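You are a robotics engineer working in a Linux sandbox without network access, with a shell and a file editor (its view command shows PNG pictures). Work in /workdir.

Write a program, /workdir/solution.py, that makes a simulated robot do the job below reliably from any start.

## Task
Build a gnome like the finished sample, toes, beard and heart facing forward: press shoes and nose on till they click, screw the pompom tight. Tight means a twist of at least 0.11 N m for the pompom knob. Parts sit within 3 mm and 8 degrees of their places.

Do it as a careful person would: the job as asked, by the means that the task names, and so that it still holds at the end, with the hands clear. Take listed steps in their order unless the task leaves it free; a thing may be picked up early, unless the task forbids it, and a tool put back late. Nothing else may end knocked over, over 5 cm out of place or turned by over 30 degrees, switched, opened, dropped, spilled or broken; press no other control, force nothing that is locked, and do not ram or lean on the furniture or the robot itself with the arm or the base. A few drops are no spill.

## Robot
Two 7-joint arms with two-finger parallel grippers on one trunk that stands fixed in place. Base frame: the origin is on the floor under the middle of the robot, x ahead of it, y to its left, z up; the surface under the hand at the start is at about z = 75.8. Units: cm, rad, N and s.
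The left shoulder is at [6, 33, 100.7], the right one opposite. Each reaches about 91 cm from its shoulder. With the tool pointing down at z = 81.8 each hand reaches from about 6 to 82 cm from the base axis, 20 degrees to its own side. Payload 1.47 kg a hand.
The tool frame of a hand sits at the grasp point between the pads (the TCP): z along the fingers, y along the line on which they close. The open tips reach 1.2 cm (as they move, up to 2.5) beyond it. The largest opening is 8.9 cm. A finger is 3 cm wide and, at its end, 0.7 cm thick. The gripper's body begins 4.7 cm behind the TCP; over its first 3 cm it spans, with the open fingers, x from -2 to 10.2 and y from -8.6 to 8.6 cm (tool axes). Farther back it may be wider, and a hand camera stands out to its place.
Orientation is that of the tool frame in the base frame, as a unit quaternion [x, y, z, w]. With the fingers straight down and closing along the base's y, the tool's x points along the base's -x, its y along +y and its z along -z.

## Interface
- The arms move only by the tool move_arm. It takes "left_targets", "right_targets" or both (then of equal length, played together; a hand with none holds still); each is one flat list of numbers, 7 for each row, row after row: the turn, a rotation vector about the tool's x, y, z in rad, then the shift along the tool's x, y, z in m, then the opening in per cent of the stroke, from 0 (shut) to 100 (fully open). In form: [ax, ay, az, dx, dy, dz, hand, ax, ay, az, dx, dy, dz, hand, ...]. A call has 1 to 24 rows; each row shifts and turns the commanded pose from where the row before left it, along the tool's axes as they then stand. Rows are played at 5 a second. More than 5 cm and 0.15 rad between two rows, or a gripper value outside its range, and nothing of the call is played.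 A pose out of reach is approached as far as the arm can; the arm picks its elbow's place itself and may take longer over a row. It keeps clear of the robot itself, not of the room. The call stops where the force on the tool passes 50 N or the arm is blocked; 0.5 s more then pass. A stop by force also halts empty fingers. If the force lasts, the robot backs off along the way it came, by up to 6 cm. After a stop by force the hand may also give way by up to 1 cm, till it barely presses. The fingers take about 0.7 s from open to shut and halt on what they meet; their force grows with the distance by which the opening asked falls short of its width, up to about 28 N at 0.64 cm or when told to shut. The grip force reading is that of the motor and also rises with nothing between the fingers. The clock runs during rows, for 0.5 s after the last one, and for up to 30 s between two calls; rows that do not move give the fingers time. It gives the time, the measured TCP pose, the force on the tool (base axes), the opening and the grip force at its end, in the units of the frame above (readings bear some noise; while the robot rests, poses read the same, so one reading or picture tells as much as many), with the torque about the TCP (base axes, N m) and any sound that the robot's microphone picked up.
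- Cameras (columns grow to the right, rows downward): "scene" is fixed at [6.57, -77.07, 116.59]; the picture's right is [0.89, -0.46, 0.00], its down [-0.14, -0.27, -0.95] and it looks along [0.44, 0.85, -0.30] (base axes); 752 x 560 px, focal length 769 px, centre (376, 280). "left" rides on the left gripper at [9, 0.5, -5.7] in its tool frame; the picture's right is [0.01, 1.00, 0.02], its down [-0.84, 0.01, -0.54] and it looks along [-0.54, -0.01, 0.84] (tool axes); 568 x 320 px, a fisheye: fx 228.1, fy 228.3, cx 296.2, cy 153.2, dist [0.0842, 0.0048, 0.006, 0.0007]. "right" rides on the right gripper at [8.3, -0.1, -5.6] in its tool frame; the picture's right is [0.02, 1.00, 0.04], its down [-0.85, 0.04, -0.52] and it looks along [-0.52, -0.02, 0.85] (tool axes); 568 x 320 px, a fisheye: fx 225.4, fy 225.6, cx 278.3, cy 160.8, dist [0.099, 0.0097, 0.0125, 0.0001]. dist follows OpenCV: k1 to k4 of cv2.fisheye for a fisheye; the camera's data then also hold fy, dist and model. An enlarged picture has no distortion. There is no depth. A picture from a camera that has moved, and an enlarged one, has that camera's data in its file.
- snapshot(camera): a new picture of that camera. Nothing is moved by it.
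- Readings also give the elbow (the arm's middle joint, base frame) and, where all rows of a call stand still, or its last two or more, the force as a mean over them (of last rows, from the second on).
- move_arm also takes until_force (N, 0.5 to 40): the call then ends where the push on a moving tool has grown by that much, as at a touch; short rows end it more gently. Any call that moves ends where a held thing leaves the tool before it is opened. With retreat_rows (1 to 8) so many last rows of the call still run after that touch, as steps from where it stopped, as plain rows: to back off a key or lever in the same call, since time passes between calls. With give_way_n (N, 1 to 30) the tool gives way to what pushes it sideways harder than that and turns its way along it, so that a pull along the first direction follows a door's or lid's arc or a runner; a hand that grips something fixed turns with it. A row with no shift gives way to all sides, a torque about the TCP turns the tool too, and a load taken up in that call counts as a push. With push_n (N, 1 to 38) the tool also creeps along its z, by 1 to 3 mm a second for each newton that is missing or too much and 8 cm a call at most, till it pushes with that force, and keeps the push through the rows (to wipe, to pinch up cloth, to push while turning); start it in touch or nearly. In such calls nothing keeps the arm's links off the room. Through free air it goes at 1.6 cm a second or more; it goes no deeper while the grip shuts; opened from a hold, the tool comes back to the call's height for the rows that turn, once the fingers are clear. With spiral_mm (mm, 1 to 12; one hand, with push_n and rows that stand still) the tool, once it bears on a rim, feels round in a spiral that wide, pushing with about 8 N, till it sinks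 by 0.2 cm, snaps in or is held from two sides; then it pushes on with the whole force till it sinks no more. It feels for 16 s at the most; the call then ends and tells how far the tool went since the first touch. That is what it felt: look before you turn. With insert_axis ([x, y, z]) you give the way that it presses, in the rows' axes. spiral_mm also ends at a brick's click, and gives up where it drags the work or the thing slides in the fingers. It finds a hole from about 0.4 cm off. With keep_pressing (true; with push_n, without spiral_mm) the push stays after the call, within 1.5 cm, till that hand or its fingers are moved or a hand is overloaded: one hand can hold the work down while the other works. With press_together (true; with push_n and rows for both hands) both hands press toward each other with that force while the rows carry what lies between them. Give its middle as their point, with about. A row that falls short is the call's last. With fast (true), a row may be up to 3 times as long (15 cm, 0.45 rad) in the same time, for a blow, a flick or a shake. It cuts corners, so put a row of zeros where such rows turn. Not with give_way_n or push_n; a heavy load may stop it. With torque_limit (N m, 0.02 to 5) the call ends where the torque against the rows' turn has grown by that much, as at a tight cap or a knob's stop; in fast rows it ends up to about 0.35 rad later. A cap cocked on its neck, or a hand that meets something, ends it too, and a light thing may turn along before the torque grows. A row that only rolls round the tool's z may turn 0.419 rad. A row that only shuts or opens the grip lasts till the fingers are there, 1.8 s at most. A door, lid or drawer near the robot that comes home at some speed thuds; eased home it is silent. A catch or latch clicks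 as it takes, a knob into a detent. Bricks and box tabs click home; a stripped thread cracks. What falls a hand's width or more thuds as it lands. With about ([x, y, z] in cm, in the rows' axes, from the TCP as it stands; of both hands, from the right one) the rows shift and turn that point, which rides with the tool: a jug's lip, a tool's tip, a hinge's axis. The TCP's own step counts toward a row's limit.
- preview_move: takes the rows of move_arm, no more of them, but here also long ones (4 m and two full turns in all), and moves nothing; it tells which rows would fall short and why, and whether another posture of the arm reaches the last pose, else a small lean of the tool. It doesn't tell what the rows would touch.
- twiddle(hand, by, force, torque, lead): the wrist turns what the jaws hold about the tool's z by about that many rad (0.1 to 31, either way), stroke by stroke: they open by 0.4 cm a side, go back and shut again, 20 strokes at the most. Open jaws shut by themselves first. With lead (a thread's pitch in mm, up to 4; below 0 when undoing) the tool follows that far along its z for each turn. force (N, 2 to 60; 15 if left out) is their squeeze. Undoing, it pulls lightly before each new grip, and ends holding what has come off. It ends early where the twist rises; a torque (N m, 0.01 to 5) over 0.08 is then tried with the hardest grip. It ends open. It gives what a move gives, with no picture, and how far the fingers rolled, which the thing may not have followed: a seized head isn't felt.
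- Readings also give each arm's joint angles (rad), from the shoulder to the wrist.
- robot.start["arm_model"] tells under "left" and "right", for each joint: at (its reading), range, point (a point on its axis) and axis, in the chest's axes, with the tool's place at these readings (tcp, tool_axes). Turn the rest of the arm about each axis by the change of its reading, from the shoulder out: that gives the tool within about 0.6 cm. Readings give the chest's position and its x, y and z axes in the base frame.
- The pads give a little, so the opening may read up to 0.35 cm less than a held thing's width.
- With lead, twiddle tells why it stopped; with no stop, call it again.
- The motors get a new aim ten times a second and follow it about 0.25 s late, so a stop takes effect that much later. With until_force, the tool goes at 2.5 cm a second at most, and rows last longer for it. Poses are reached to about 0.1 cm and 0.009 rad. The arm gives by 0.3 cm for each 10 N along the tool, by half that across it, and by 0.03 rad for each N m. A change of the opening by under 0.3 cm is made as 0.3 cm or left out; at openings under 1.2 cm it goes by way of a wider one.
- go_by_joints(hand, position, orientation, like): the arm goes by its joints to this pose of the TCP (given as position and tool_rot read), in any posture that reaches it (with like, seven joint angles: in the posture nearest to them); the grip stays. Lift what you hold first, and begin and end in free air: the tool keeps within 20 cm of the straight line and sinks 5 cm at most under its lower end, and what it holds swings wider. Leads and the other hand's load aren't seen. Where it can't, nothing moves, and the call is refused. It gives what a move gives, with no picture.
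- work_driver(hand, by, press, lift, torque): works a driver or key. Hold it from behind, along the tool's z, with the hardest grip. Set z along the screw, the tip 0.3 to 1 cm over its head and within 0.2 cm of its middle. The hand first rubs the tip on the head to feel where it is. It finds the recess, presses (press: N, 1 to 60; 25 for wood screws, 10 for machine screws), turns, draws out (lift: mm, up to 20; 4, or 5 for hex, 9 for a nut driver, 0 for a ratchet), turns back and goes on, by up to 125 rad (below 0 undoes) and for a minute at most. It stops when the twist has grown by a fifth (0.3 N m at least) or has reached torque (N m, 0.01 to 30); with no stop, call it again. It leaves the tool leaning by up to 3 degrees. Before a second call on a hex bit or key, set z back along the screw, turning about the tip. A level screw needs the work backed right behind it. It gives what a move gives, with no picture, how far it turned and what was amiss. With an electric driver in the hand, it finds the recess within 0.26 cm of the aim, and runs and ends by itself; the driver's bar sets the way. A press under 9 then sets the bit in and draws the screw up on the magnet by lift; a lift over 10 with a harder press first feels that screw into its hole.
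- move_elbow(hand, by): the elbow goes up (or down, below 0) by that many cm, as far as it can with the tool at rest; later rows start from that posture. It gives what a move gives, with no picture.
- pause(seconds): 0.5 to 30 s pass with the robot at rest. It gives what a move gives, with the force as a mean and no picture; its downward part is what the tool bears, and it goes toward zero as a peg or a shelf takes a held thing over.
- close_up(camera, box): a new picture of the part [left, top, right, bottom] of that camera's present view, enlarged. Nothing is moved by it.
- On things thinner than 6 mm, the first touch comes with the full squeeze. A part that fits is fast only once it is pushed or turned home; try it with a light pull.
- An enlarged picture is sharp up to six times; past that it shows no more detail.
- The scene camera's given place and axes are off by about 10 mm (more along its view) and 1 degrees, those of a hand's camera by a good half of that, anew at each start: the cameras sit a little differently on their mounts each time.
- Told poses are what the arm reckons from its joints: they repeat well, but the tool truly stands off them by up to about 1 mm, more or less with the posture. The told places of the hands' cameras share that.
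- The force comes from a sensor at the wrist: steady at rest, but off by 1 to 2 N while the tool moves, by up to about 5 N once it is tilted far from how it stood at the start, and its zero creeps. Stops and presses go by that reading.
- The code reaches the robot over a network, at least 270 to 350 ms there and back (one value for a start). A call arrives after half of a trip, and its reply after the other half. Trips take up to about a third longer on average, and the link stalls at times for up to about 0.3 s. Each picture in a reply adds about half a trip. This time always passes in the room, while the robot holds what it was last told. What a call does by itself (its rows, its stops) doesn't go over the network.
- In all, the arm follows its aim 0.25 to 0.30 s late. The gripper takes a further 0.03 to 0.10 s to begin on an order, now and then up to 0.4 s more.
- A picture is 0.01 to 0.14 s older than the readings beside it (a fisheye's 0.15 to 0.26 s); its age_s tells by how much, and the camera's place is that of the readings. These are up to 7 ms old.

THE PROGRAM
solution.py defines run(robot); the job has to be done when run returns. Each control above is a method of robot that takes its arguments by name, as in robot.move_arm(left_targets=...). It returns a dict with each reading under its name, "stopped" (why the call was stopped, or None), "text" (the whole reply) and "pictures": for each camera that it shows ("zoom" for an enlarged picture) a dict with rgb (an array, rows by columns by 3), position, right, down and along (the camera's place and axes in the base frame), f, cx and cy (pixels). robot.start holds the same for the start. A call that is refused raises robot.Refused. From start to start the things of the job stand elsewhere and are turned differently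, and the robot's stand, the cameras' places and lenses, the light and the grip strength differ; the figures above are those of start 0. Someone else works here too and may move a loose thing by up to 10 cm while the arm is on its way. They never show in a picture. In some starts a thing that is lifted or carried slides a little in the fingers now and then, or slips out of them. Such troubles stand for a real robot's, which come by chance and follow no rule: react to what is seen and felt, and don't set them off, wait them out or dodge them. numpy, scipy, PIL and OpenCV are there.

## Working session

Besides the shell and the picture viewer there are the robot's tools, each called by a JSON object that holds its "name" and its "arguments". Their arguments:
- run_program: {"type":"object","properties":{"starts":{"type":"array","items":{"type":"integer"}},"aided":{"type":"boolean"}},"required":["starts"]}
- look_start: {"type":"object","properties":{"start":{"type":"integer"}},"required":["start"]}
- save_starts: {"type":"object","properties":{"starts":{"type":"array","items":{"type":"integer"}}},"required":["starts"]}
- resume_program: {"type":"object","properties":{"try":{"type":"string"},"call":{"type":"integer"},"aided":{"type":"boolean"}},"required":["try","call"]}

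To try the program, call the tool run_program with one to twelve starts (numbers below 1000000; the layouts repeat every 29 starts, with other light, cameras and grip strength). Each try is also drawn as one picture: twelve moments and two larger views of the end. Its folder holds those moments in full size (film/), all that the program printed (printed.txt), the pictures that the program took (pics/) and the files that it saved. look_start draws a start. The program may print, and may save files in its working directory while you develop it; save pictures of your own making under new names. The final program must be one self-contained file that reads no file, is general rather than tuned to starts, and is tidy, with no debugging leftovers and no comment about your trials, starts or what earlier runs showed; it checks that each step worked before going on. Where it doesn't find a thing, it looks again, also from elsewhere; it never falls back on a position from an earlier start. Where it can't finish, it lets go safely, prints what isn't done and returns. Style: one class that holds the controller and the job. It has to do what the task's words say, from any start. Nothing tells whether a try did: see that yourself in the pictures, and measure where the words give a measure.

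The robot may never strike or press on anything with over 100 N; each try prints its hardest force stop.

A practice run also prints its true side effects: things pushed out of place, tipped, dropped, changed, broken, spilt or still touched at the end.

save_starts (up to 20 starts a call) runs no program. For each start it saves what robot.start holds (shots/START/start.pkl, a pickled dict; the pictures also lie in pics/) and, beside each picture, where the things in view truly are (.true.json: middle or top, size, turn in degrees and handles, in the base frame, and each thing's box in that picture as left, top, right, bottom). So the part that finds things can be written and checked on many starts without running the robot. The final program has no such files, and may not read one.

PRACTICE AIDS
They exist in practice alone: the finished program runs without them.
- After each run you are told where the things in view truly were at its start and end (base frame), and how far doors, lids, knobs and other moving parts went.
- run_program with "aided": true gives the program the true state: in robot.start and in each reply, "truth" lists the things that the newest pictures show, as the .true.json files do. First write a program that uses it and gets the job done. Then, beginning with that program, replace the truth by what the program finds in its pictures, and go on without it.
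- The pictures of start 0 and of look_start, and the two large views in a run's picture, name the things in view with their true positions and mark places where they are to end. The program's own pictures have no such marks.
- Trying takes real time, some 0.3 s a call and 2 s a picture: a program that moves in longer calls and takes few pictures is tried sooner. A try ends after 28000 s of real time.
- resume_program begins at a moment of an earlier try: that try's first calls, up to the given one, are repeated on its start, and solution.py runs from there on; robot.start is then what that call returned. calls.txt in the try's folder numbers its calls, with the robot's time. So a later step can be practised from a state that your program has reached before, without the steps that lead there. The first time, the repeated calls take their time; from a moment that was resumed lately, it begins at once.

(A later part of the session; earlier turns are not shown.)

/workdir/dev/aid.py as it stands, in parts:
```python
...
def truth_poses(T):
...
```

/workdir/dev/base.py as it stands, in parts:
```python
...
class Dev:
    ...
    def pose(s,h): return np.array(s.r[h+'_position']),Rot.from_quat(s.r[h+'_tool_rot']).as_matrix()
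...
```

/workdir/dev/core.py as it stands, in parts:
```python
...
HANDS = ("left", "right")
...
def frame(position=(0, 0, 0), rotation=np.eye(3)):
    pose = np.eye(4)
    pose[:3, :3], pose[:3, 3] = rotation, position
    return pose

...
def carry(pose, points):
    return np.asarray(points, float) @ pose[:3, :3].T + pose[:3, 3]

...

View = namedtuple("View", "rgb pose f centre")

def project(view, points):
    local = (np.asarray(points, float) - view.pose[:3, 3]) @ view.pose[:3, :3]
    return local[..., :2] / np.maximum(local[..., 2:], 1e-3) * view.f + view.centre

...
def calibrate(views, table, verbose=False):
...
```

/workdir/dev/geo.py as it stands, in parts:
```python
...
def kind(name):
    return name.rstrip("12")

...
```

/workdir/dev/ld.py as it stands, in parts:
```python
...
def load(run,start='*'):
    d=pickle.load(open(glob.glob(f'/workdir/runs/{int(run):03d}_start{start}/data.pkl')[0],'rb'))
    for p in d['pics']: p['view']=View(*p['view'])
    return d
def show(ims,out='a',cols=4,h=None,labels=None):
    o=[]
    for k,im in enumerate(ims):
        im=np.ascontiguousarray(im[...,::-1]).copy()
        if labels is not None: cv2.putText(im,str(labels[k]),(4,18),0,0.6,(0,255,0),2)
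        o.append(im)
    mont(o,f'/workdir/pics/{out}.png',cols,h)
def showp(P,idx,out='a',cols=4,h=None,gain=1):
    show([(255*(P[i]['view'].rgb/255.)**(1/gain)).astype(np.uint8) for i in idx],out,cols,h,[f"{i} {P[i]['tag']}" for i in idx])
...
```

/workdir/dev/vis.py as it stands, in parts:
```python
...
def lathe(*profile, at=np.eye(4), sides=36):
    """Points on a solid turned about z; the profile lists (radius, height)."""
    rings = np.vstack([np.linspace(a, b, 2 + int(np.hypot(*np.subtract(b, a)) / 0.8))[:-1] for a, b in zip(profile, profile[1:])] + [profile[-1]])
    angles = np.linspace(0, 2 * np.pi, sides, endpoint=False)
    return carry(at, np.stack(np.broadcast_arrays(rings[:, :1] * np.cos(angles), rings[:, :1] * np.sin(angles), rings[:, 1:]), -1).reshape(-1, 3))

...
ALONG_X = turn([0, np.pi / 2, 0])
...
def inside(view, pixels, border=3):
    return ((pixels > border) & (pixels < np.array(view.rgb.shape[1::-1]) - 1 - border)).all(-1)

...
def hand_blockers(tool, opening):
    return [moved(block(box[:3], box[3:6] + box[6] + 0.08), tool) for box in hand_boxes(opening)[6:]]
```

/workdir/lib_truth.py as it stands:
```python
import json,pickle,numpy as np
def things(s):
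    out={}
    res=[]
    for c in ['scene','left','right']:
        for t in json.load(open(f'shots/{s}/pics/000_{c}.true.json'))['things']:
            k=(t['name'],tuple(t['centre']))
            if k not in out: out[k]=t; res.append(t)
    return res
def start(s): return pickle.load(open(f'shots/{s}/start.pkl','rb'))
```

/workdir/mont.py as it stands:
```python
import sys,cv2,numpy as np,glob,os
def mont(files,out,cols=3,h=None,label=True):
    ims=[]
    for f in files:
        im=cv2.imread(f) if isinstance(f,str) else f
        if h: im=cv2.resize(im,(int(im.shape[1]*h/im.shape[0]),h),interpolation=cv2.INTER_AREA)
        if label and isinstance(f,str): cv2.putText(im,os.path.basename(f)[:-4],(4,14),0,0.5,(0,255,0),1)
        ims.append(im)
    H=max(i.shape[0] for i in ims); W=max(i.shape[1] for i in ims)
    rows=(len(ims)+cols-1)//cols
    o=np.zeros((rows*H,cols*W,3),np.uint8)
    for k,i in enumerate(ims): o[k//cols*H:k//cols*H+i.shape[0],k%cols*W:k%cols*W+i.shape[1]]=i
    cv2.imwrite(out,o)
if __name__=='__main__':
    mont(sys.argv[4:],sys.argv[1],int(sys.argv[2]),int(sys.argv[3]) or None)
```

View /workdir/start0/pics/000_scene.png

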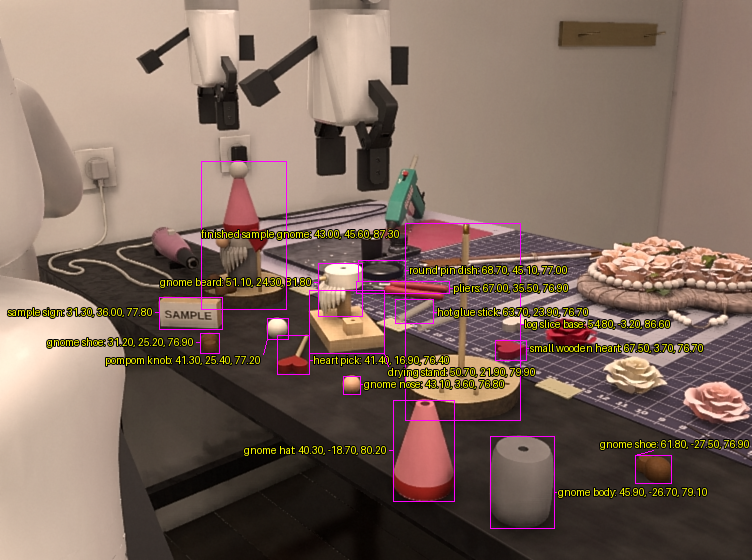

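```bash
cd /workdir/dev && python -c "
from ld import *
d=load(7,33); P=d['pics']; print(len(P),P[0]['view'].rgb.shape,P[0]['view'].f)
showp(P,range(16),h=400)
"; head -c 2500 ../all.txt; ls ../runs/010_start0 ../runs/008_start0
```

```text
16 (568, 568, 3) 365.4
--- 0 [37.83, 37.71, 106.56] [38.65, -6.37, 105.14] [  6.57 -77.07 116.59] [ 0.4386  0.8477 -0.2985] [0.01, 0.0, 100.69]
   log slice base         [54.8, -3.2, 86.6] [14.0, 14.0, 21.4] -36.0 0 [75.8, 97.3]
   gnome body             [45.9, -26.7, 79.1] [5.6, 5.6, 6.6] 22.0 0 [75.8, 82.4]
   gnome beard            [51.1, 24.3, 81.8] [7.0, 6.9, 6.8] -86.0 90 [78.3, 85.2]
   gnome hat              [40.3, -18.7, 80.2] [5.8, 5.8, 8.8] 97.0 0 [75.8, 84.6]
   heart pick             [41.4, 16.9, 76.4] [4.0, 1.2, 11.9] -32.0 90 [75.8, 77.0]
   gnome shoe             [61.8, -27.5, 76.9] [2.5, 3.8, 2.1] 178.0 0 [75.8, 77.9]
   gnome shoe             [31.2, 25.2, 76.9] [2.5, 3.8, 2.1] -10.0 0 [75.8, 77.9]
   gnome nose             [43.1, 3.6, 76.8] [2.2, 2.2, 2.0] -110.0 0 [75.8, 77.8]
   pompom knob            [41.3, 25.4, 77.2] [3.0, 3.0, 2.8] -176.0 0 [75.8, 78.6]
   finished sample gnome  [43.0, 45.6, 87.3] [14.5, 14.0, 23.0] -71.0 0 [75.8, 98.8]
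   sample sign            [31.3, 36.0, 77.8] [9.0, 2.2, 4.0] -33.0 0 [75.8, 79.8]
   drying stand           [50.7, 21.9, 79.9] [13.0, 8.0, 8.2] -100.0 0 [75.8, 84.0]
   small wooden heart     [67.5, 3.7, 76.7] [4.5, 4.1, 1.2] 62.0 0 [76.1, 77.3]
   hot glue stick         [63.7, 23.9, 76.7] [1.1, 1.1, 10.0] 120.0 90 [76.1, 77.3]
   pliers                 [67.0, 35.5, 76.9] [17.3, 4.0, 1.6] 137.0 1 [76.0, 77.8]
   round pin dish         [68.7, 45.1, 77.0] [8.7, 8.5, 1.6] 107.0 0 [76.1, 77.8]
--- 1 [36.74, 13.58, 110.69] [38.67, -25.41, 107.23] [  5.94  74.   128.35] [ 0.3692 -0.7831 -0.5004] [-0.01, -0.01, 100.69]
   log slice base         [55.2, -9.2, 86.0] [14.0, 14.0, 21.4] -81.0 0 [75.2, 96.7]
   gnome body             [41.5, -38.0, 78.5] [5.6, 5.6, 6.6] -20.0 0 [75.2, 81.8]
   gnome beard            [57.4, 12.4, 81.2] [7.0, 6.9, 6.8] -97.0 90 [77.7, 84.6]
   gnome hat              [56.6, -27.3, 79.7] [5.8, 5.8, 8.8] -9.0 0 [75.3, 84.1]
   heart pick             [42.4, -11.0, 75.8] [4.0, 1.2, 11.9] 164.0 90 [75.2, 76.4]
   gnome shoe             [51.7, -22.5, 76.3] [2.5, 3.8, 2.1] 14.0 0 [75.3, 77.4]
   gnome shoe             [40.1, -26.8, 76.3] [2.5, 3.8, 2.1] -145.0 0 [75.3, 77.4]
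   gnome nose             [46.5, 20.2, 76.3] [2.2, 2.2, 2.0] -41.0 0 [75.2, 77.3]
   pompom knob            [44.8, 9.8, 76.6] [3.0, 3.0, 2.8] 40.0 0 [75.3, 78.0]
   sample sign            [37.6, 32.4, 77.2] [9.0, 2.2, 4.0] -87.0 0 [75.2, 79.2]
   drying stand           [56.8, 9.9, 79.3] [13.0, 8.0, 8.2] -105.0 0 [75.2, 83.4]
   finished sampl../runs/008_start0:
calls.txt
film.png
printed.txt
solution.py

../runs/010_start0:
calls.txt
film
film.png
pics
printed.txt
solution.py
```

View /workdir/pics/a.png

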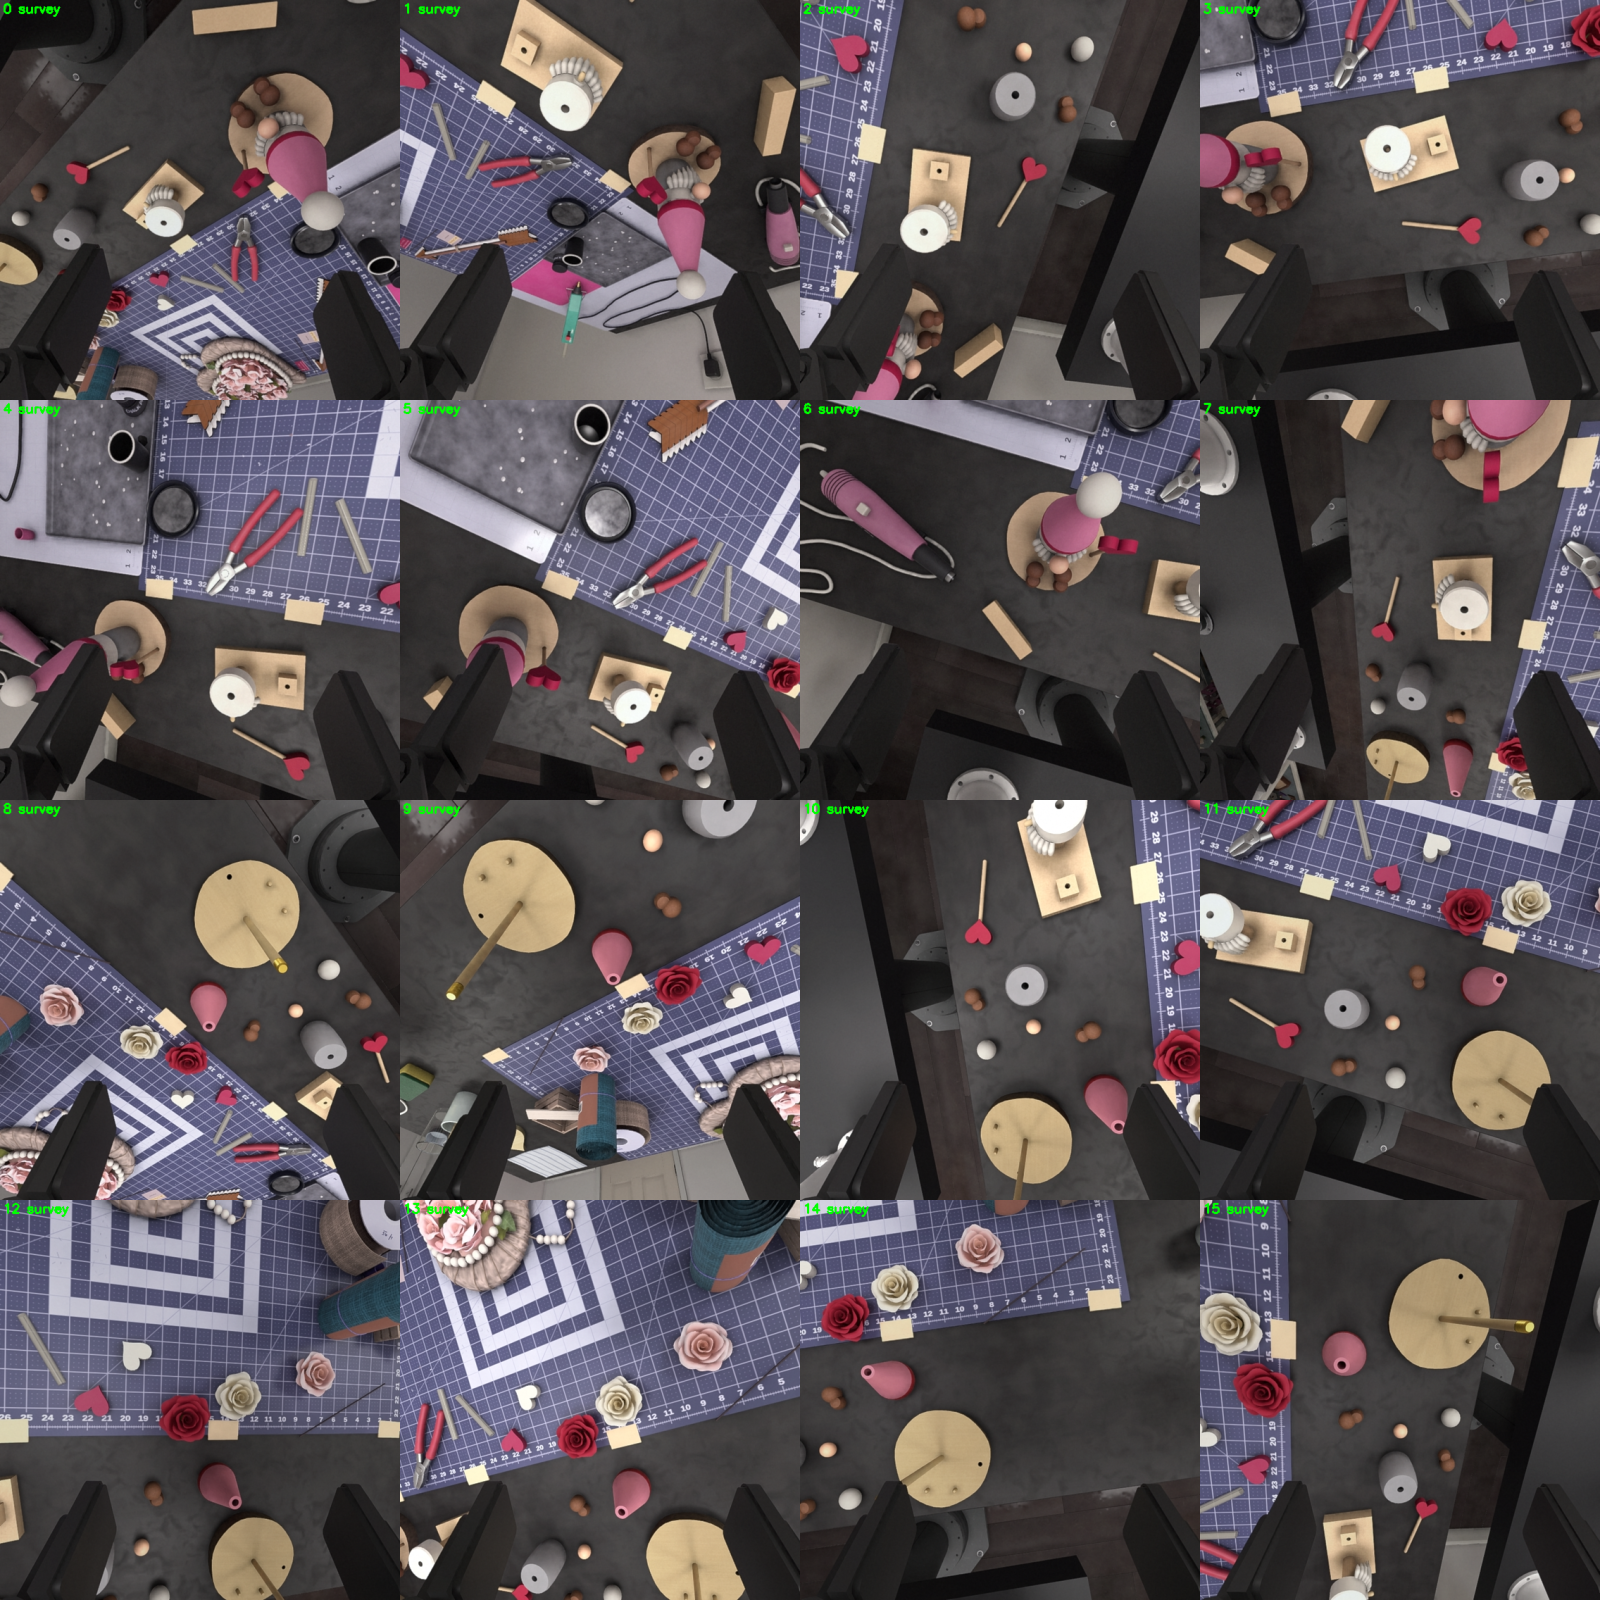

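```bash
cd /workdir && tail -n 22 runs/009_start0/solution.py | cut -c1-220; tail -n 42 runs/009_start0/printed.txt | cut -c1-230; for s in 33 37 68 98 136 162; do grep tracks runs/007_start$s/printed.txt | cut -c1-200; done
```

```text
        r,h=s.st,s.h
        extra=[l[:150] for l in r['text'].split('\n') if l.strip() and not l.startswith(('t:','left_','right_','chest','left joints','right joints'))]
        print(tag,'t%.0f'%r['t'],r[h+'_position'],'q7 %.2f'%r[h+'_joint angles'][6],'F',r[h+'_contact_force'],'T',r[h+'_ft_torque'],'w',r[h+'_grip_width'],*extra)
    def truth(s,*names):
        T=s.r.snapshot(camera='scene').get('truth') or []
        print('   ',[(t['name'][-6:],t['centre'],t['yaw']) for t in T if any(n in t['name'] for n in names)])
def run(robot):
    m=M(robot,'left'); print(list(robot.start.keys())); m.show('start'); Z=[0]*7
    m.go([Z]*10,'push',push_n=4); print({k:v for k,v in m.st.items() if not k.startswith(('left','right','chest','text','truth'))})
    m.truth('pompom','log','hat','beard')
    q=lambda: m.st['left_joint angles'][6]
    for k in range(8):
        n=int((q()+2.9)/0.4)
        r=m.go([[0,0,0.4,0,0,0,0]]*n,'turn%d'%n,push_n=3,torque_limit=0.06)
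        m.truth('pompom','log','hat','beard')
        if r['stopped']: break
        m.go([[0]*6+[48]],'open',True); n=int((2.9-q())/0.4); m.go([[0,0,-0.4,0,0,0,48]]*n+[[0]*6+[48]]*2+[Z],'back')
    m.go([[0]*6+[48]],'open',True); n=int((2.0-q())/0.4); m.go([[0,0,-0.4,0,0,0,48]]*max(n,0)+[[0]*6+[48]]*2+[Z],'back')
    m.go([Z]*10,'push',push_n=20)
    for k in range(24):
        r=m.go([[0,0,0.08,0,0,0,0],Z,Z],'tight',push_n=20)
        if k%6==5: m.truth('pompom','log','hat','beard')
back t752 [54.87, -3.12, 99.12] q7 2.38 F [-1.3, -0.1, 0.5] T [0.05, -0.08, 0.0] w 2.93
turn13 t757 [54.89, -3.11, 98.96] q7 -2.59 F [-1.3, 0.3, 0.9] T [0.12, -0.13, 0.01] w 2.93
    [('e base', [54.8, -3.4, 86.6], -35.0), (' beard', [54.6, -3.6, 83.8], -35.0), ('me hat', [55.0, -3.2, 91.7], 129.0), ('m knob', [54.9, -3.2, 97.7], -112.0)]
back t764 [54.85, -3.09, 98.93] q7 2.38 F [-1.1, 0.0, 0.5] T [0.01, -0.06, -0.01] w 2.93
turn13 t769 [54.86, -3.13, 98.85] q7 -2.58 F [-2.2, 0.0, 2.2] T [0.0, -0.11, 0.0] w 2.93
    [('e base', [54.7, -3.3, 86.6], -37.0), (' beard', [54.5, -3.6, 83.9], -36.0), ('me hat', [54.9, -3.2, 91.7], 127.0), ('m knob', [54.9, -3.2, 97.7], -49.0)]
back t776 [54.84, -3.19, 98.83] q7 2.38 F [-1.4, -0.3, 0.7] T [0.02, -0.1, 0.0] w 2.93
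turn13 t781 [54.81, -3.15, 98.64] q7 -2.58 F [-0.9, -1.1, 3.1] T [0.13, -0.11, 0.0] w 2.93
    [('e base', [54.7, -3.3, 86.6], -37.0), (' beard', [54.4, -3.6, 83.8], -36.0), ('me hat', [54.8, -3.1, 91.7], 127.0), ('m knob', [54.7, -3.2, 97.5], 14.0)]
back t787 [54.84, -3.14, 98.58] q7 2.38 F [-1.5, 0.1, 0.3] T [-0.04, -0.12, -0.01] w 2.93
turn13 t792 [54.82, -3.19, 98.42] q7 -1.22 F [-0.3, -0.2, 0.8] T [0.01, -0.04, -0.05] w 2.93 stopped in row 10 (left hand): the torque grew by the amount asked; the commanded pose is now the measured one
    [('e base', [54.7, -3.4, 86.6], -42.0), (' beard', [54.5, -3.6, 83.8], -41.0), ('me hat', [54.8, -3.2, 91.6], 122.0), ('m knob', [54.8, -3.2, 97.4], 159.0)]
back t797 [54.84, -3.13, 98.39] q7 1.85 F [-1.4, 0.4, 0.6] T [0.0, -0.12, 0.0] w 2.93
push t800 [54.84, -3.21, 97.19] q7 1.85 F [-5.3, 2.6, 15.2] T [0.0, -0.02, 0.04] w 2.88
tight t801 [54.84, -3.22, 96.71] q7 1.77 F [-5.3, 2.4, 14.7] T [0.0, -0.1, 0.0] w 2.88
tight t803 [54.96, -3.22, 96.48] q7 1.70 F [-5.6, 4.0, 18.8] T [-0.04, -0.24, 0.03] w 2.88
tight t804 [54.96, -3.17, 96.4] q7 1.62 F [-5.3, 3.9, 19.5] T [-0.02, -0.11, 0.05] w 2.88
tight t806 [54.99, -3.15, 96.36] q7 1.54 F [-4.5, 4.9, 18.8] T [0.01, -0.27, 0.07] w 2.84
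tight t807 [54.98, -3.21, 96.28] q7 1.47 F [-4.7, 3.7, 18.8] T [0.01, -0.09, 0.13] w 2.84
tight t808 [54.98, -3.22, 96.25] q7 1.39 F [-4.5, 2.8, 19.5] T [0.08, 0.01, 0.2] w 2.84
    [('e base', [55.0, -3.3, 86.6], -44.0), (' beard', [54.7, -3.5, 83.8], -43.0), ('me hat', [55.1, -3.1, 91.6], 120.0), ('m knob', [55.0, -3.1, 97.4], 147.0)]
tight t810 [55.01, -3.2, 96.22] q7 1.32 F [-4.8, 3.4, 20.4] T [0.13, -0.04, 0.35] w 2.84
tight t812 [55.0, -3.2, 96.2] q7 1.24 F [-4.7, 3.1, 19.1] T [0.1, -0.03, 0.3] w 2.88
tight t814 [55.02, -3.19, 96.17] q7 1.17 F [-4.7, 3.6, 20.1] T [0.11, 0.05, 0.28] w 2.93
tight t815 [55.08, -3.17, 96.15] q7 1.09 F [-2.0, 2.8, 19.0] T [0.14, 0.01, 0.23] w 2.93
tight t816 [55.07, -3.17, 96.13] q7 1.02 F [-2.1, 2.2, 18.8] T [0.19, -0.02, 0.19] w 2.93
tight t818 [55.04, -3.19, 96.11] q7 0.95 F [-2.8, 3.4, 19.9] T [0.19, 0.05, 0.28] w 2.93
    [('e base', [55.1, -3.3, 86.6], -45.0), (' beard', [54.8, -3.5, 83.8], -44.0), ('me hat', [55.2, -3.1, 91.6], 119.0), ('m knob', [55.1, -3.2, 97.4], 144.0)]
tight t820 [55.03, -3.14, 96.09] q7 0.87 F [-1.6, 1.5, 18.5] T [0.46, 0.06, 0.36] w 2.95
tight t821 [55.1, -3.11, 96.07] q7 0.79 F [-1.5, 2.3, 19.8] T [0.37, 0.05, 0.3] w 2.95
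tight t823 [55.15, -3.11, 96.04] q7 0.71 F [-1.4, 4.0, 20.1] T [0.28, 0.04, 0.22] w 3.0
tight t824 [55.19, -3.1, 96.04] q7 0.64 F [0.1, 2.2, 19.5] T [0.29, -0.02, 0.24] w 2.95
tight t826 [55.16, -3.1, 96.02] q7 0.56 F [-0.4, 2.8, 19.6] T [0.32, -0.02, 0.37] w 2.95
tight t827 [55.19, -3.1, 96.0] q7 0.49 F [-1.5, 4.2, 19.9] T [0.11, -0.02, 0.37] w 3.0
    [('e base', [55.2, -3.3, 86.6], -46.0), (' beard', [54.9, -3.5, 83.8], -45.0), ('me hat', [55.3, -3.2, 91.6], 118.0), ('m knob', [55.2, -3.2, 97.4], 143.0)]
tight t829 [55.23, -3.1, 95.98] q7 0.41 F [1.1, 1.6, 19.1] T [0.27, -0.1, 0.32] w 3.04
tight t831 [55.26, -3.12, 95.97] q7 0.33 F [-0.6, 2.8, 21.0] T [0.28, -0.13, 0.21] w 3.04
tight t832 [55.23, -3.1, 95.95] q7 0.26 F [0.6, 2.3, 19.4] T [0.22, -0.14, 0.15] w 3.04
tight t834 [55.22, -3.11, 95.93] q7 0.18 F [0.4, 2.2, 19.4] T [0.37, -0.15, 0.3] w 3.0
tight t835 [55.21, -3.1, 95.89] q7 0.11 F [-0.9, 2.7, 20.5] T [0.31, -0.2, 0.41] w 3.04
tight t837 [55.25, -3.13, 95.87] q7 0.03 F [0.8, 2.1, 19.6] T [0.23, -0.13, 0.31] w 3.08
    [('e base', [55.2, -3.4, 86.6], -46.0), (' beard', [54.9, -3.6, 83.8], -46.0), ('me hat', [55.3, -3.2, 91.6], 117.0), ('m knob', [55.2, -3.2, 97.4], 142.0)]
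tracks 470 good 384 [ 60  67 181 215 172 147  77  67] med 0.15843719165480197 sd [0.083 0.089 0.124 0.041 0.047 0.071] x [ 0.48   0.248 -0.777 -0.204 -0.259  0.124] dev rms 0.23124291397723426
tracks 598 good 501 [172  94 112 233 175 175 171 149] med 0.18110599335258565 sd [0.07  0.07  0.125 0.035 0.039 0.073] x [ 0.307 -0.193  0.322 -0.29   0.332 -0.279] dev rms 0.3720827265688101
tracks 163 good 110 [47 17 12 31 37 47 32 14] med 0.3431250460958041 sd [0.154 0.113 0.16  0.058 0.076 0.089] x [ 0.022 -0.137 -0.638  0.07  -0.606 -1.031] dev rms 0.1537935193905144
tracks 255 good 215 [ 60  48  15 101  97  94 112  17] med 0.19881177436677488 sd [0.1   0.105 0.144 0.052 0.053 0.081] x [ 0.298 -0.67  -0.786  0.218  0.034 -0.254] dev rms 0.3327484165804068
tracks 215 good 154 [59 27 13 35 66 68 46  8] med 0.25996226270170053 sd [0.133 0.125 0.158 0.06  0.066 0.089] x [ 0.117  0.463 -1.118 -0.214  0.157  0.697] dev rms 0.21803874409220306
tracks 129 good 101 [48 20 16 21 40 48 31 13] med 0.22201895818431455 sd [0.113 0.14  0.162 0.067 0.059 0.085] x [ 0.405  0.611 -0.268  0.691  0.807  1.105] dev rms 0.213850139071892
tracks 83 good 59 [25 11 15 27  9 15 14  5] med 0.26447711621649306 sd [0.208 0.256 0.192 0.122 0.095 0.106] x [-0.371 -0.113  0.583  0.416 -0.095 -0.936] dev rms 0.14490051200158147
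tracks 169 good 139 [39 19  9 60 54 57 62 14] med 0.2091974847139228 sd [0.134 0.116 0.162 0.06  0.067 0.088] x [-0.19   0.09   0.149  0.371  0.292 -0.069] dev rms 0.4187432678891261
tracks 484 good 403 [123  88 120 167 126 133 175 108] med 0.1452684929076618 sd [0.077 0.078 0.127 0.037 0.043 0.074] x [ 0.58   0.301  0.855 -0.38  -0.238 -0.88 ] dev rms 0.28737079001225097
tracks 399 good 322 [ 88  46  40 191 148 169  87  32] med 0.16899693265126353 sd [0.095 0.092 0.131 0.046 0.052 0.079] x [-0.518 -0.667 -1.402 -0.12   0.155  0.057] dev rms 0.3925427359753722
tracks 368 good 282 [ 54  53  57 139 152 117  51  28] med 0.22675049437432604 sd [0.1   0.082 0.13  0.039 0.051 0.074] x [ 0.661  0.61  -0.149 -0.085 -0.256  1.025] dev rms 0.25863201038832456
tracks 461 good 369 [146  49  23 141 112 125 135 156] med 0.25174982409395696 sd [0.084 0.089 0.131 0.042 0.045 0.074] x [ 0.177  0.874  0.597 -1.032  0.388  0.138] dev rms 0.2762754467690019
```

```bash
cd /workdir/dev && cat > t_col.py <<'E'
import sys; sys.path.insert(0,'/workdir')
from ld import *
for f in 'geo job aid'.split(): exec(open(f'/workdir/dev/{f}.py').read())
import os; os.chdir('/workdir')
from lib_truth import things
PT={'base':(-3,0,2.2),'body':(0,0,3.3),'beard':(0,1,1.8),'hat':(0,0,3),'heart':(0,0,10.3),'shoe':(0.3,0,1),'nose':(0,0,.9),'pompom':(0,0,1.3)}
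def feat(c): 
    l=np.log(np.array(c,float)+8); return np.stack([l[...,0]-l[...,1],l[...,2]-l[...,1],l.max(-1)],-1)
for s in (33,37,68,98,136,162):
    d=load(7,s); V=[p['view']._replace(pose=p['view'].pose@d['fix'][p['hand']]) for p in d['pics']]
    T=d['start'].get('truth') or things(s%29); P=truth_poses(T)
    cl=np.vstack([calibrate([p['view'] for p in d['pics'] if p['hand']==h],76)[1] for h in HANDS]); z=np.median(cl[:,2])-.3
    dz=z-P['base'][2,3]; print('start',s,'table',z,dz)
    for n,p in P.items():
        if kind(n) not in PT: continue
        X=carry(p,PT[kind(n)])+[0,0,dz]; C=[];B=[]
        for v in V:
            uv=project(v,X)
            if inside(v,uv,20) and not(uv[1]>380 and abs(uv[0]-284)>110):
                C.append(v.rgb[int(uv[1])-1:int(uv[1])+2,int(uv[0])-1:int(uv[0])+2].mean((0,1)))
                ring=project(v,lathe((9 if n in('base','beard') else 5,0),at=frame((*X[:2],z)))); ring=ring[inside(v,ring)].astype(int); c=v.rgb[ring[:,1],ring[:,0]]; B.append(np.percentile(c,35,axis=0))
        C=np.array(C);B=np.array(B);F=feat(C);G=feat(B)
        print(' %-7s'%n,len(C),np.median(C,0).round(),np.median(F,0).round(2),(1.5*np.median(abs(F-np.median(F,0)),0)).round(2),'bg',np.median(B,0).round(),np.median(G,0).round(2))
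E
python t_col.py
```

```text
start 33 table 76.4912760649658 -0.10872393503419175
 base    8 [182. 158. 119.] [ 0.14 -0.27  5.25] [0.   0.01 0.06] bg [59. 55. 55.] [ 0.05 -0.01  4.2 ]
 body    9 [149. 146. 148.] [0.02 0.01 5.06] [0.01 0.   0.19] bg [63. 61. 60.] [0.03 0.   4.26]
 beard   9 [241. 242. 233.] [-0.   -0.04  5.52] [0.02 0.01 0.04] bg [62. 59. 58.] [ 0.04 -0.01  4.25]
 hat     8 [164.  96. 109.] [0.5  0.12 5.15] [0.02 0.01 0.16] bg [59. 56. 57.] [0.05 0.01 4.2 ]
 heart   9 [182.  57.  79.] [1.07 0.3  5.25] [0.03 0.03 0.04] bg [63. 60. 60.] [0.04 0.   4.26]
 shoe1   12 [138.  95.  76.] [ 0.34 -0.21  4.98] [0.01 0.01 0.09] bg [66. 64. 63.] [0.04 0.   4.3 ]
 shoe2   9 [109.  74.  56.] [ 0.36 -0.24  4.76] [0.   0.01 0.18] bg [65. 63. 63.] [ 0.03 -0.    4.29]
 nose    12 [231. 194. 161.] [ 0.16 -0.18  5.48] [0.1  0.01 0.13] bg [67. 64. 63.] [ 0.03 -0.01  4.31]
 pompom  7 [190. 185. 176.] [ 0.03 -0.04  5.29] [0.01 0.   0.12] bg [66. 64. 62.] [ 0.03 -0.01  4.3 ]
start 37 table 75.14294551273898 0.042945512738981506
 base    8 [246. 232. 220.] [ 0.04 -0.09  5.54] [0.02 0.01 0.05] bg [86. 81. 90.] [0.06 0.09 4.61]
 body    7 [175. 170. 191.] [0.03 0.12 5.29] [0.   0.01 0.22] bg [76. 73. 77.] [0.04 0.09 4.44]
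 beard   4 [254. 247. 251.] [0.03 0.01 5.57] [0.03 0.01 0.  ] bg [105.  95. 102.] [0.09 0.06 4.73]
 hat     7 [165. 100. 117.] [0.47 0.14 5.15] [0.06 0.01 0.22] bg [76. 71. 80.] [0.06 0.1  4.48]
 heart   8 [254.  70. 107.] [1.18 0.36 5.57] [0.09 0.05 0.  ] bg [100.  92.  99.] [0.08 0.07 4.68]
 shoe1   7 [152.  99.  79.] [ 0.39 -0.22  5.08] [0.02 0.02 0.04] bg [87. 82. 93.] [0.05 0.1  4.62]
 shoe2   8 [172. 115.  89.] [ 0.39 -0.24  5.19] [0.01 0.01 0.17] bg [88. 83. 93.] [0.04 0.1  4.62]
 nose    5 [225. 186. 169.] [ 0.19 -0.09  5.45] [0.05 0.04 0.03] bg [70. 67. 73.] [0.04 0.1  4.39]
 pompom  9 [251. 251. 248.] [-0.   -0.    5.56] [0.01 0.   0.02] bg [86. 82. 91.] [0.04 0.1  4.6 ]
start 68 table 76.81328059515636 0.21328059515636255
 base    8 [251. 245. 219.] [ 0.01 -0.09  5.56] [0.02 0.05 0.02] bg [110.  95.  98.] [0.12 0.02 4.77]
 body    7 [194. 182. 186.] [0.06 0.02 5.31] [0.01 0.   0.22] bg [90. 82. 84.] [0.09 0.02 4.58]
 beard   3 [253. 244. 236.] [ 0.04 -0.03  5.57] [0.03 0.   0.  ] bg [104.  91.  93.] [0.13 0.02 4.72]
 hat     5 [211. 131. 148.] [0.48 0.12 5.39] [0.01 0.02 0.08] bg [88. 80. 83.] [0.11 0.03 4.57]
 heart   9 [236.  58. 105.] [1.3  0.53 5.5 ] [0.08 0.04 0.08] bg [102.  92.  90.] [0.11 0.02 4.7 ]
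 shoe1   9 [149.  94.  78.] [ 0.41 -0.17  5.06] [0.02 0.02 0.2 ] bg [96. 72. 88.] [0.29 0.2  4.64]
 shoe2   5 [151.  98.  81.] [ 0.42 -0.17  5.07] [0.02 0.01 0.13] bg [90. 78. 80.] [0.12 0.02 4.58]
 nose    8 [239. 216. 193.] [ 0.1  -0.12  5.51] [0.03 0.05 0.06] bg [107.  94.  96.] [0.13 0.03 4.75]
 pompom  6 [220. 208. 203.] [ 0.05 -0.03  5.43] [0.01 0.   0.06] bg [90. 82. 84.] [0.1  0.03 4.58]
start 98 table 76.89791188506264 -0.0020881149373650487
 base    6 [205. 205. 182.] [ 0.   -0.09  5.36] [0.   0.09 0.04] bg [95. 89. 82.] [ 0.07 -0.07  4.64]
 body    5 [175. 172. 161.] [ 0.01 -0.06  5.21] [0.   0.01 0.1 ] bg [82. 78. 72.] [ 0.06 -0.08  4.5 ]
 beard   5 [223. 225. 219.] [-0.   -0.03  5.45] [0.   0.   0.03] bg [127. 116. 113.] [ 0.1  -0.02  4.91]
 hat     4 [193. 115. 136.] [0.51 0.16 5.3 ] [0.15 0.04 0.09] bg [75. 70. 65.] [ 0.06 -0.07  4.42]
 heart   9 [254.  85. 118.] [0.93 0.28 5.57] [0.16 0.06 0.01] bg [103.  93.  88.] [ 0.09 -0.05  4.71]
 shoe1   8 [148.  98.  73.] [ 0.38 -0.25  5.05] [0.03 0.01 0.2 ] bg [99. 94. 86.] [ 0.06 -0.07  4.67]
 shoe2   7 [164. 112.  85.] [ 0.37 -0.26  5.15] [0.02 0.03 0.17] bg [117. 110. 103.] [ 0.07 -0.05  4.83]
 nose    7 [200. 201. 175.] [-0.01 -0.14  5.35] [0.02 0.1  0.03] bg [92. 87. 81.] [ 0.05 -0.07  4.61]
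 pompom  9 [233. 233. 228.] [-0.   -0.03  5.49] [0.   0.   0.04] bg [120. 112. 105.] [ 0.07 -0.05  4.85]
start 136 table 76.16436187215155 -0.03563812784845766
 base    11 [227. 215. 162.] [ 0.02 -0.23  5.46] [0.05 0.04 0.11] bg [74. 73. 72.] [ 0.   -0.01  4.41]
 body    9 [135. 144. 151.] [-0.07  0.04  5.07] [0.01 0.01 0.17] bg [60. 63. 64.] [-0.04  0.02  4.28]
 beard   5 [255. 255. 255.] [-0.   -0.    5.57] [0. 0. 0.] bg [76. 75. 72.] [ 0.03 -0.02  4.43]
 hat     9 [202. 121. 152.] [0.49 0.19 5.35] [0.05 0.01 0.1 ] bg [65. 66. 64.] [-0.02  0.01  4.32]
 heart   6 [177.  49.  85.] [1.19 0.5  5.22] [0.05 0.03 0.06] bg [58. 58. 56.] [ 0.01 -0.02  4.19]
 shoe1   8 [112.  75.  57.] [ 0.36 -0.24  4.78] [0.04 0.03 0.28] bg [66. 65. 64.] [-0.01 -0.02  4.33]
 shoe2   8 [129.  89.  69.] [ 0.34 -0.23  4.92] [0.03 0.03 0.15] bg [67. 66. 65.] [ 0.02 -0.01  4.32]
 nose    10 [227. 202. 169.] [ 0.14 -0.17  5.46] [0.07 0.01 0.09] bg [65. 66. 66.] [ 0.   -0.    4.32]
 pompom  8 [249. 250. 245.] [-0.   -0.02  5.55] [0.01 0.03 0.02] bg [68. 68. 67.] [ 0.   -0.01  4.34]
start 162 table 76.5176499261519 0.017649926151904083
 base    10 [227. 226. 214.] [ 0.02 -0.06  5.46] [0.03 0.01 0.05] bg [ 92.  84. 104.] [0.05 0.17 4.72]
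 body    5 [128. 134. 151.] [-0.04  0.11  5.07] [0.   0.01 0.15] bg [71. 74. 81.] [-0.03  0.09  4.49]
 beard   7 [232. 234. 249.] [0.01 0.03 5.55] [0.01 0.01 0.03] bg [92. 88. 96.] [0.03 0.07 4.65]
 hat     8 [180. 103. 144.] [0.53 0.32 5.24] [0.05 0.02 0.08] bg [82. 82. 96.] [-0.    0.14  4.64]
 heart   10 [213.  56.  55.] [ 1.19 -0.03  5.4 ] [0.02 0.03 0.1 ] bg [89. 88. 98.] [0.01 0.09 4.66]
 shoe1   10 [123.  85.  71.] [ 0.31 -0.17  4.87] [0.01 0.02 0.11] bg [83. 86. 95.] [-0.03  0.1   4.64]
 shoe2   6 [120.  87.  73.] [ 0.29 -0.15  4.85] [0.02 0.01 0.12] bg [79. 82. 90.] [-0.03  0.1   4.59]
 nose    9 [196. 183. 172.] [ 0.08 -0.06  5.32] [0.05 0.01 0.03] bg [82. 86. 95.] [-0.03  0.08  4.63]
 pompom  10 [230. 230. 242.] [0.03 0.04 5.52] [0.01 0.01 0.07] bg [83. 80. 86.] [0.03 0.07 4.54]
```

```bash
cd /workdir/dev && python -c "
from ld import *
d=load(7,98); P=d['pics']
showp(P,range(16),h=330)
"
```

```text
(no output)
```

View /workdir/pics/a.png

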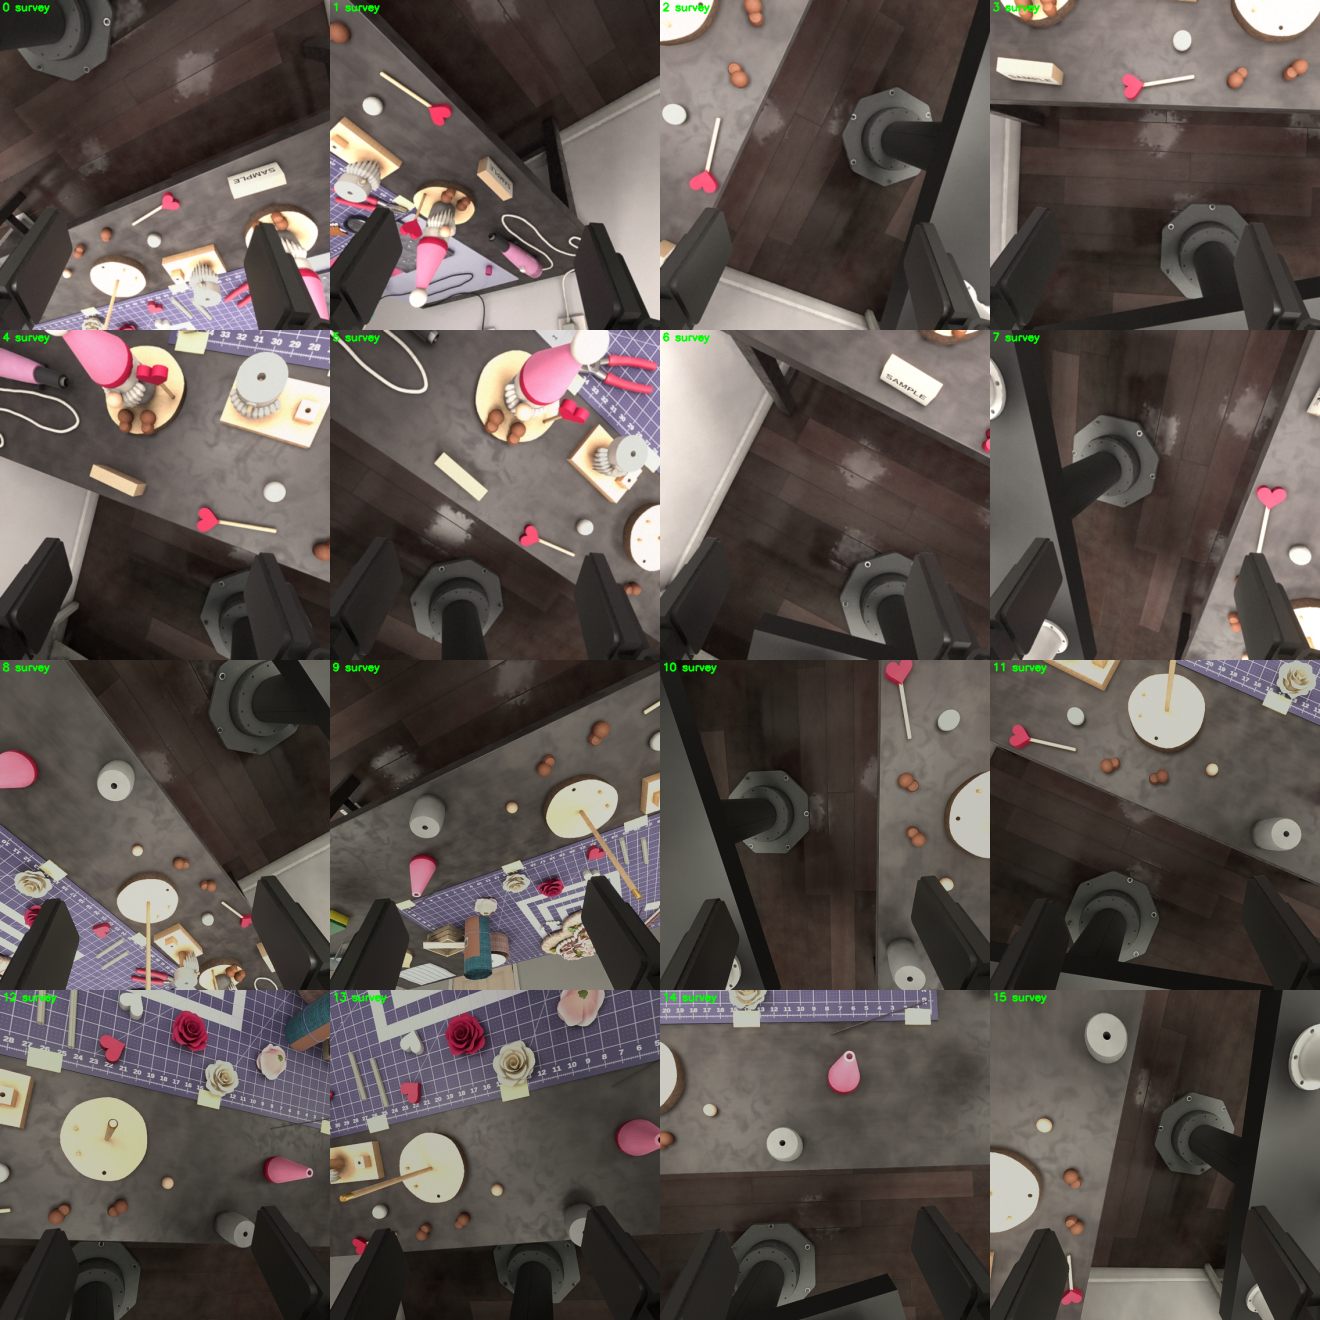

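```bash
cd /workdir/dev && cat > det.py <<'E'
from scipy import ndimage
GRID = np.stack(np.meshgrid(np.arange(15, 100, 0.4), np.arange(-62, 70, 0.4), indexing="ij"), -1)
Look = namedtuple("Look", "mark radius tint")
LOOKS = {
    "base": Look((0, 0, 2.2), 6.9, (0.03, -0.17)),
    "beard": Look((0, 0, 2.6), 2.8, (-0.04, 0.0)),
    "hat": Look((0, 0, 2.0), 2.8, (0.48, 0.15)),
    "body": Look((0, 0, 5.5), 2.8, (0.0, 0.0)),
    "heart": Look((0, 0, 10.4), 1.7, (1.05, 0.25)),
    "pompom": Look((0, 0, 1.3), 1.5, (-0.03, -0.02)),
    "nose": Look((0, 0, 0.9), 1.1, (0.08, -0.15)),
    "shoe": Look((0.55, 0, 1.0), 1.5, (0.32, -0.22)),
}
RESTS = {"beard": [frame((0, 0, 6.8))], "heart": [frame((0, 0, 0.6), ALONG_X)]}

def paint(image, view, pieces, value, border=1):
    for piece in pieces:
        ahead = piece.points[(piece.points - view.pose[:3, 3]) @ view.pose[:3, 2] > 1]
        if len(ahead):
            hull = cv2.convexHull(np.rint(project(view, ahead)).astype(np.int32))
            cv2.fillConvexPoly(image, hull, value)
            cv2.polylines(image, [hull], True, value, border)
    return image

def tones(view):
    """Brightness, redness and blueness on a log scale; NaN where the fingers are."""
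    red, green, blue = cv2.split(np.log(cv2.GaussianBlur(view.rgb.astype(np.float32), (0, 0), 1.5) + 8))
    return paint(cv2.merge([red, red - green, blue - green]), view, view.fingers, [np.nan] * 3, 9)

def layer(views, images, height, grid=GRID):
    """What each image shows at the grid's points at that height; NaN where it does not see them."""
    points = np.dstack([grid, np.full(grid.shape[:2], height)])
    return np.array([cv2.remap(image, np.clip(project(view, points), -9, 9999).astype(np.float32), None, cv2.INTER_NEAREST, borderValue=[np.nan] * 3)
                     for view, image in zip(views, images)])

def blobs(views, look, height, debug=None):
    """The places where the views agree on a patch with that look at that height, the likeliest first."""
    stack = layer(views, map(tones, views), height)
    seen = np.isfinite(stack).sum(0)
    agreed = np.take_along_axis(np.sort(stack, 0), np.maximum(seen - 1, 0)[None] // 2, 0)[0]
    agreed[seen < 2] = 0
    agreed[..., 0] = np.maximum(agreed[..., 0], 4.0)
    reach = int((1.3 * look.radius + 0.8) / 0.4)
    distance = 0.4 * np.hypot(*np.mgrid[-reach:reach + 1, -reach:reach + 1])
    inner = np.clip((look.radius - distance) / 0.4 + 0.5, 0, 1)
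    outer = (1 - inner) * (distance <= 0.4 * reach)
    (middle, middle_square), (ring, ring_square) = ([cv2.filter2D(agreed ** power, -1, kernel / kernel.sum()) for power in (1, 2)] for kernel in (inner, outer))
    contrast, scatter = middle - ring, (middle_square - middle ** 2 + ring_square - ring ** 2).sum(-1)
    off = np.linalg.norm(contrast[..., 1:] - 0.8 * np.array(look.tint), axis=-1) / (0.12 + 0.3 * np.hypot(*look.tint))
    score = np.sign(contrast[..., 0]) * np.linalg.norm(contrast, axis=-1) / np.sqrt(scatter + 0.03) / (1 + off ** 2)
    peaks = (score == ndimage.maximum_filter(score, 2 * reach + 1)) & (score > 0.4)
    order = np.argsort(-score[peaks])
    if debug is not None: debug.update(agreed=agreed, score=score[peaks][order])
    return np.c_[GRID[peaks][order], np.full(len(order), height)]
E
sed -i 's/View = namedtuple("View", "rgb pose f centre")/View = namedtuple("View", "rgb pose f centre fingers", defaults=[()])/' core.py
cat > t_det.py <<'E'
import sys; sys.path.insert(0,'/workdir')
from ld import *
for f in 'geo det job aid'.split(): exec(open(f'/workdir/dev/{f}.py').read())
import os; os.chdir('/workdir')
from lib_truth import things
ims=[]
for s in (33,37,68,98,136,162):
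    d=load(7,s); 
    V=[p['view']._replace(pose=p['view'].pose@d['fix'][p['hand']],fingers=hand_blockers(p['tool'][p['hand']] if isinstance(p['tool'],dict) else p['tool'],8.88)) for p in d['pics']]
    T=d['start'].get('truth') or things(s%29); P=truth_poses(T); z=P['base'][2,3]; o=str(s); t=time.time()
    for k,look in LOOKS.items():
        h=z+carry(RESTS.get(k,[np.eye(4)])[0],look.mark)[2]; dbg={}
        B=blobs(V,look,h,dbg)
        err=np.min([np.linalg.norm(B-carry(P[n],look.mark),axis=1) for n in P if kind(n)==k],0)
        o+=f'\n  {k:7s}'+' '.join('%.2f%s'%(sc,'*(%.1f)'%e if e<2 else '') for sc,e in zip(dbg['score'][:5],err))
        if k=='shoe': ims.append(np.clip(np.exp(dbg['agreed'][::-1,::-1,:1].repeat(3,2))-8,0,255).astype(np.uint8))
    print(o,'%.1fs'%(time.time()-t))
show(ims,cols=3,h=320)
E
python t_det.py
```

```text
33
  base   2.36*(0.1) 1.19 1.03 0.63 0.47
  beard  1.38*(0.3) 0.96 0.95 0.95 0.82
  hat    2.41*(0.2) 0.91 0.85 0.74 0.59
  body   2.32*(0.3) 1.16 1.06 1.05 0.87
  heart  1.48*(0.5) 0.86 0.41
  pompom 2.02*(0.2) 0.97 0.94 0.91 0.88
  nose   2.13*(0.3) 1.12 0.93 0.93 0.92
  shoe   1.28*(0.2) 1.01*(0.5) 0.99 0.80 0.79 1.2s
37
  base   3.09*(0.3) 1.09 0.91 0.56 0.47
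  beard  1.11 1.03*(0.3) 0.89 0.86 0.78
  hat    1.96*(0.3) 0.84 0.81 0.47 0.46
  body   2.19*(0.1) 0.89 0.85 0.84 0.83
  heart  1.58*(0.2) 0.57
  pompom 2.16*(0.2) 1.21 1.00 0.94 0.93
  nose   2.43*(0.1) 1.04 0.81 0.79 0.78
  shoe   1.28*(0.2) 1.22*(0.5) 0.86 0.86 0.83 1.0s
68
  base   1.52*(0.3) 1.13 0.79 0.62 0.48
  beard  1.04 0.85*(0.3) 0.85 0.84 0.83
  hat    1.22*(0.2) 0.85 0.76 0.40
  body   1.83*(0.1) 1.11 0.88 0.85 0.83
  heart  1.58*(0.1) 0.65
  pompom 1.94*(0.4) 1.52 1.04 0.96 0.92
  nose   1.74*(0.2) 1.13 0.86 0.80 0.78
  shoe   0.94*(0.4) 0.77*(0.3) 0.71 0.69 0.66 1.1s
98
  base   1.23 1.20*(0.4) 0.98 0.56 0.52
  beard  1.20 1.09 0.88 0.81 0.79
  hat    1.63*(0.8) 0.97 0.85 0.81 0.66
  body   1.90*(0.1) 0.82 0.82 0.81 0.81
  heart  1.30*(0.1) 0.71 0.49 0.49
  pompom 1.73*(0.3) 1.09 0.98 0.97 0.94
  nose   1.74*(0.1) 1.04 0.95 0.91 0.80
  shoe   1.10*(0.1) 1.07*(0.2) 0.82 0.68 0.61 1.0s
136
  base   3.01*(0.3) 1.10 0.90 0.53 0.44
  beard  0.84 0.79*(0.7) 0.75 0.75 0.69
  hat    2.33*(0.4) 0.76 0.76 0.52 0.46
  body   2.01*(0.4) 0.99 0.84 0.79 0.74
  heart  1.56*(0.4) 1.11
  pompom 2.45*(0.2) 0.93 0.89 0.89 0.86
  nose   2.12*(0.4) 1.02 0.96 0.94 0.92
  shoe   1.42*(0.2) 1.04*(0.6) 0.94 0.89 0.83 1.0s
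162
  base   2.51*(0.2) 1.15 1.05 0.54
  beard  1.60*(0.2) 0.93 0.87 0.82 0.82
  hat    2.06*(0.3) 1.08 0.67 0.63 0.59
  body   1.66*(0.3) 1.46 0.92 0.87 0.82
  heart  1.33*(0.2) 0.78
  pompom 2.51*(0.2) 1.17 0.98 0.95 0.95
  nose   1.80*(0.2) 1.18 1.02 0.93 0.87
  shoe   1.10*(0.4) 0.95*(0.1) 0.93 0.84 0.80 1.1s
```

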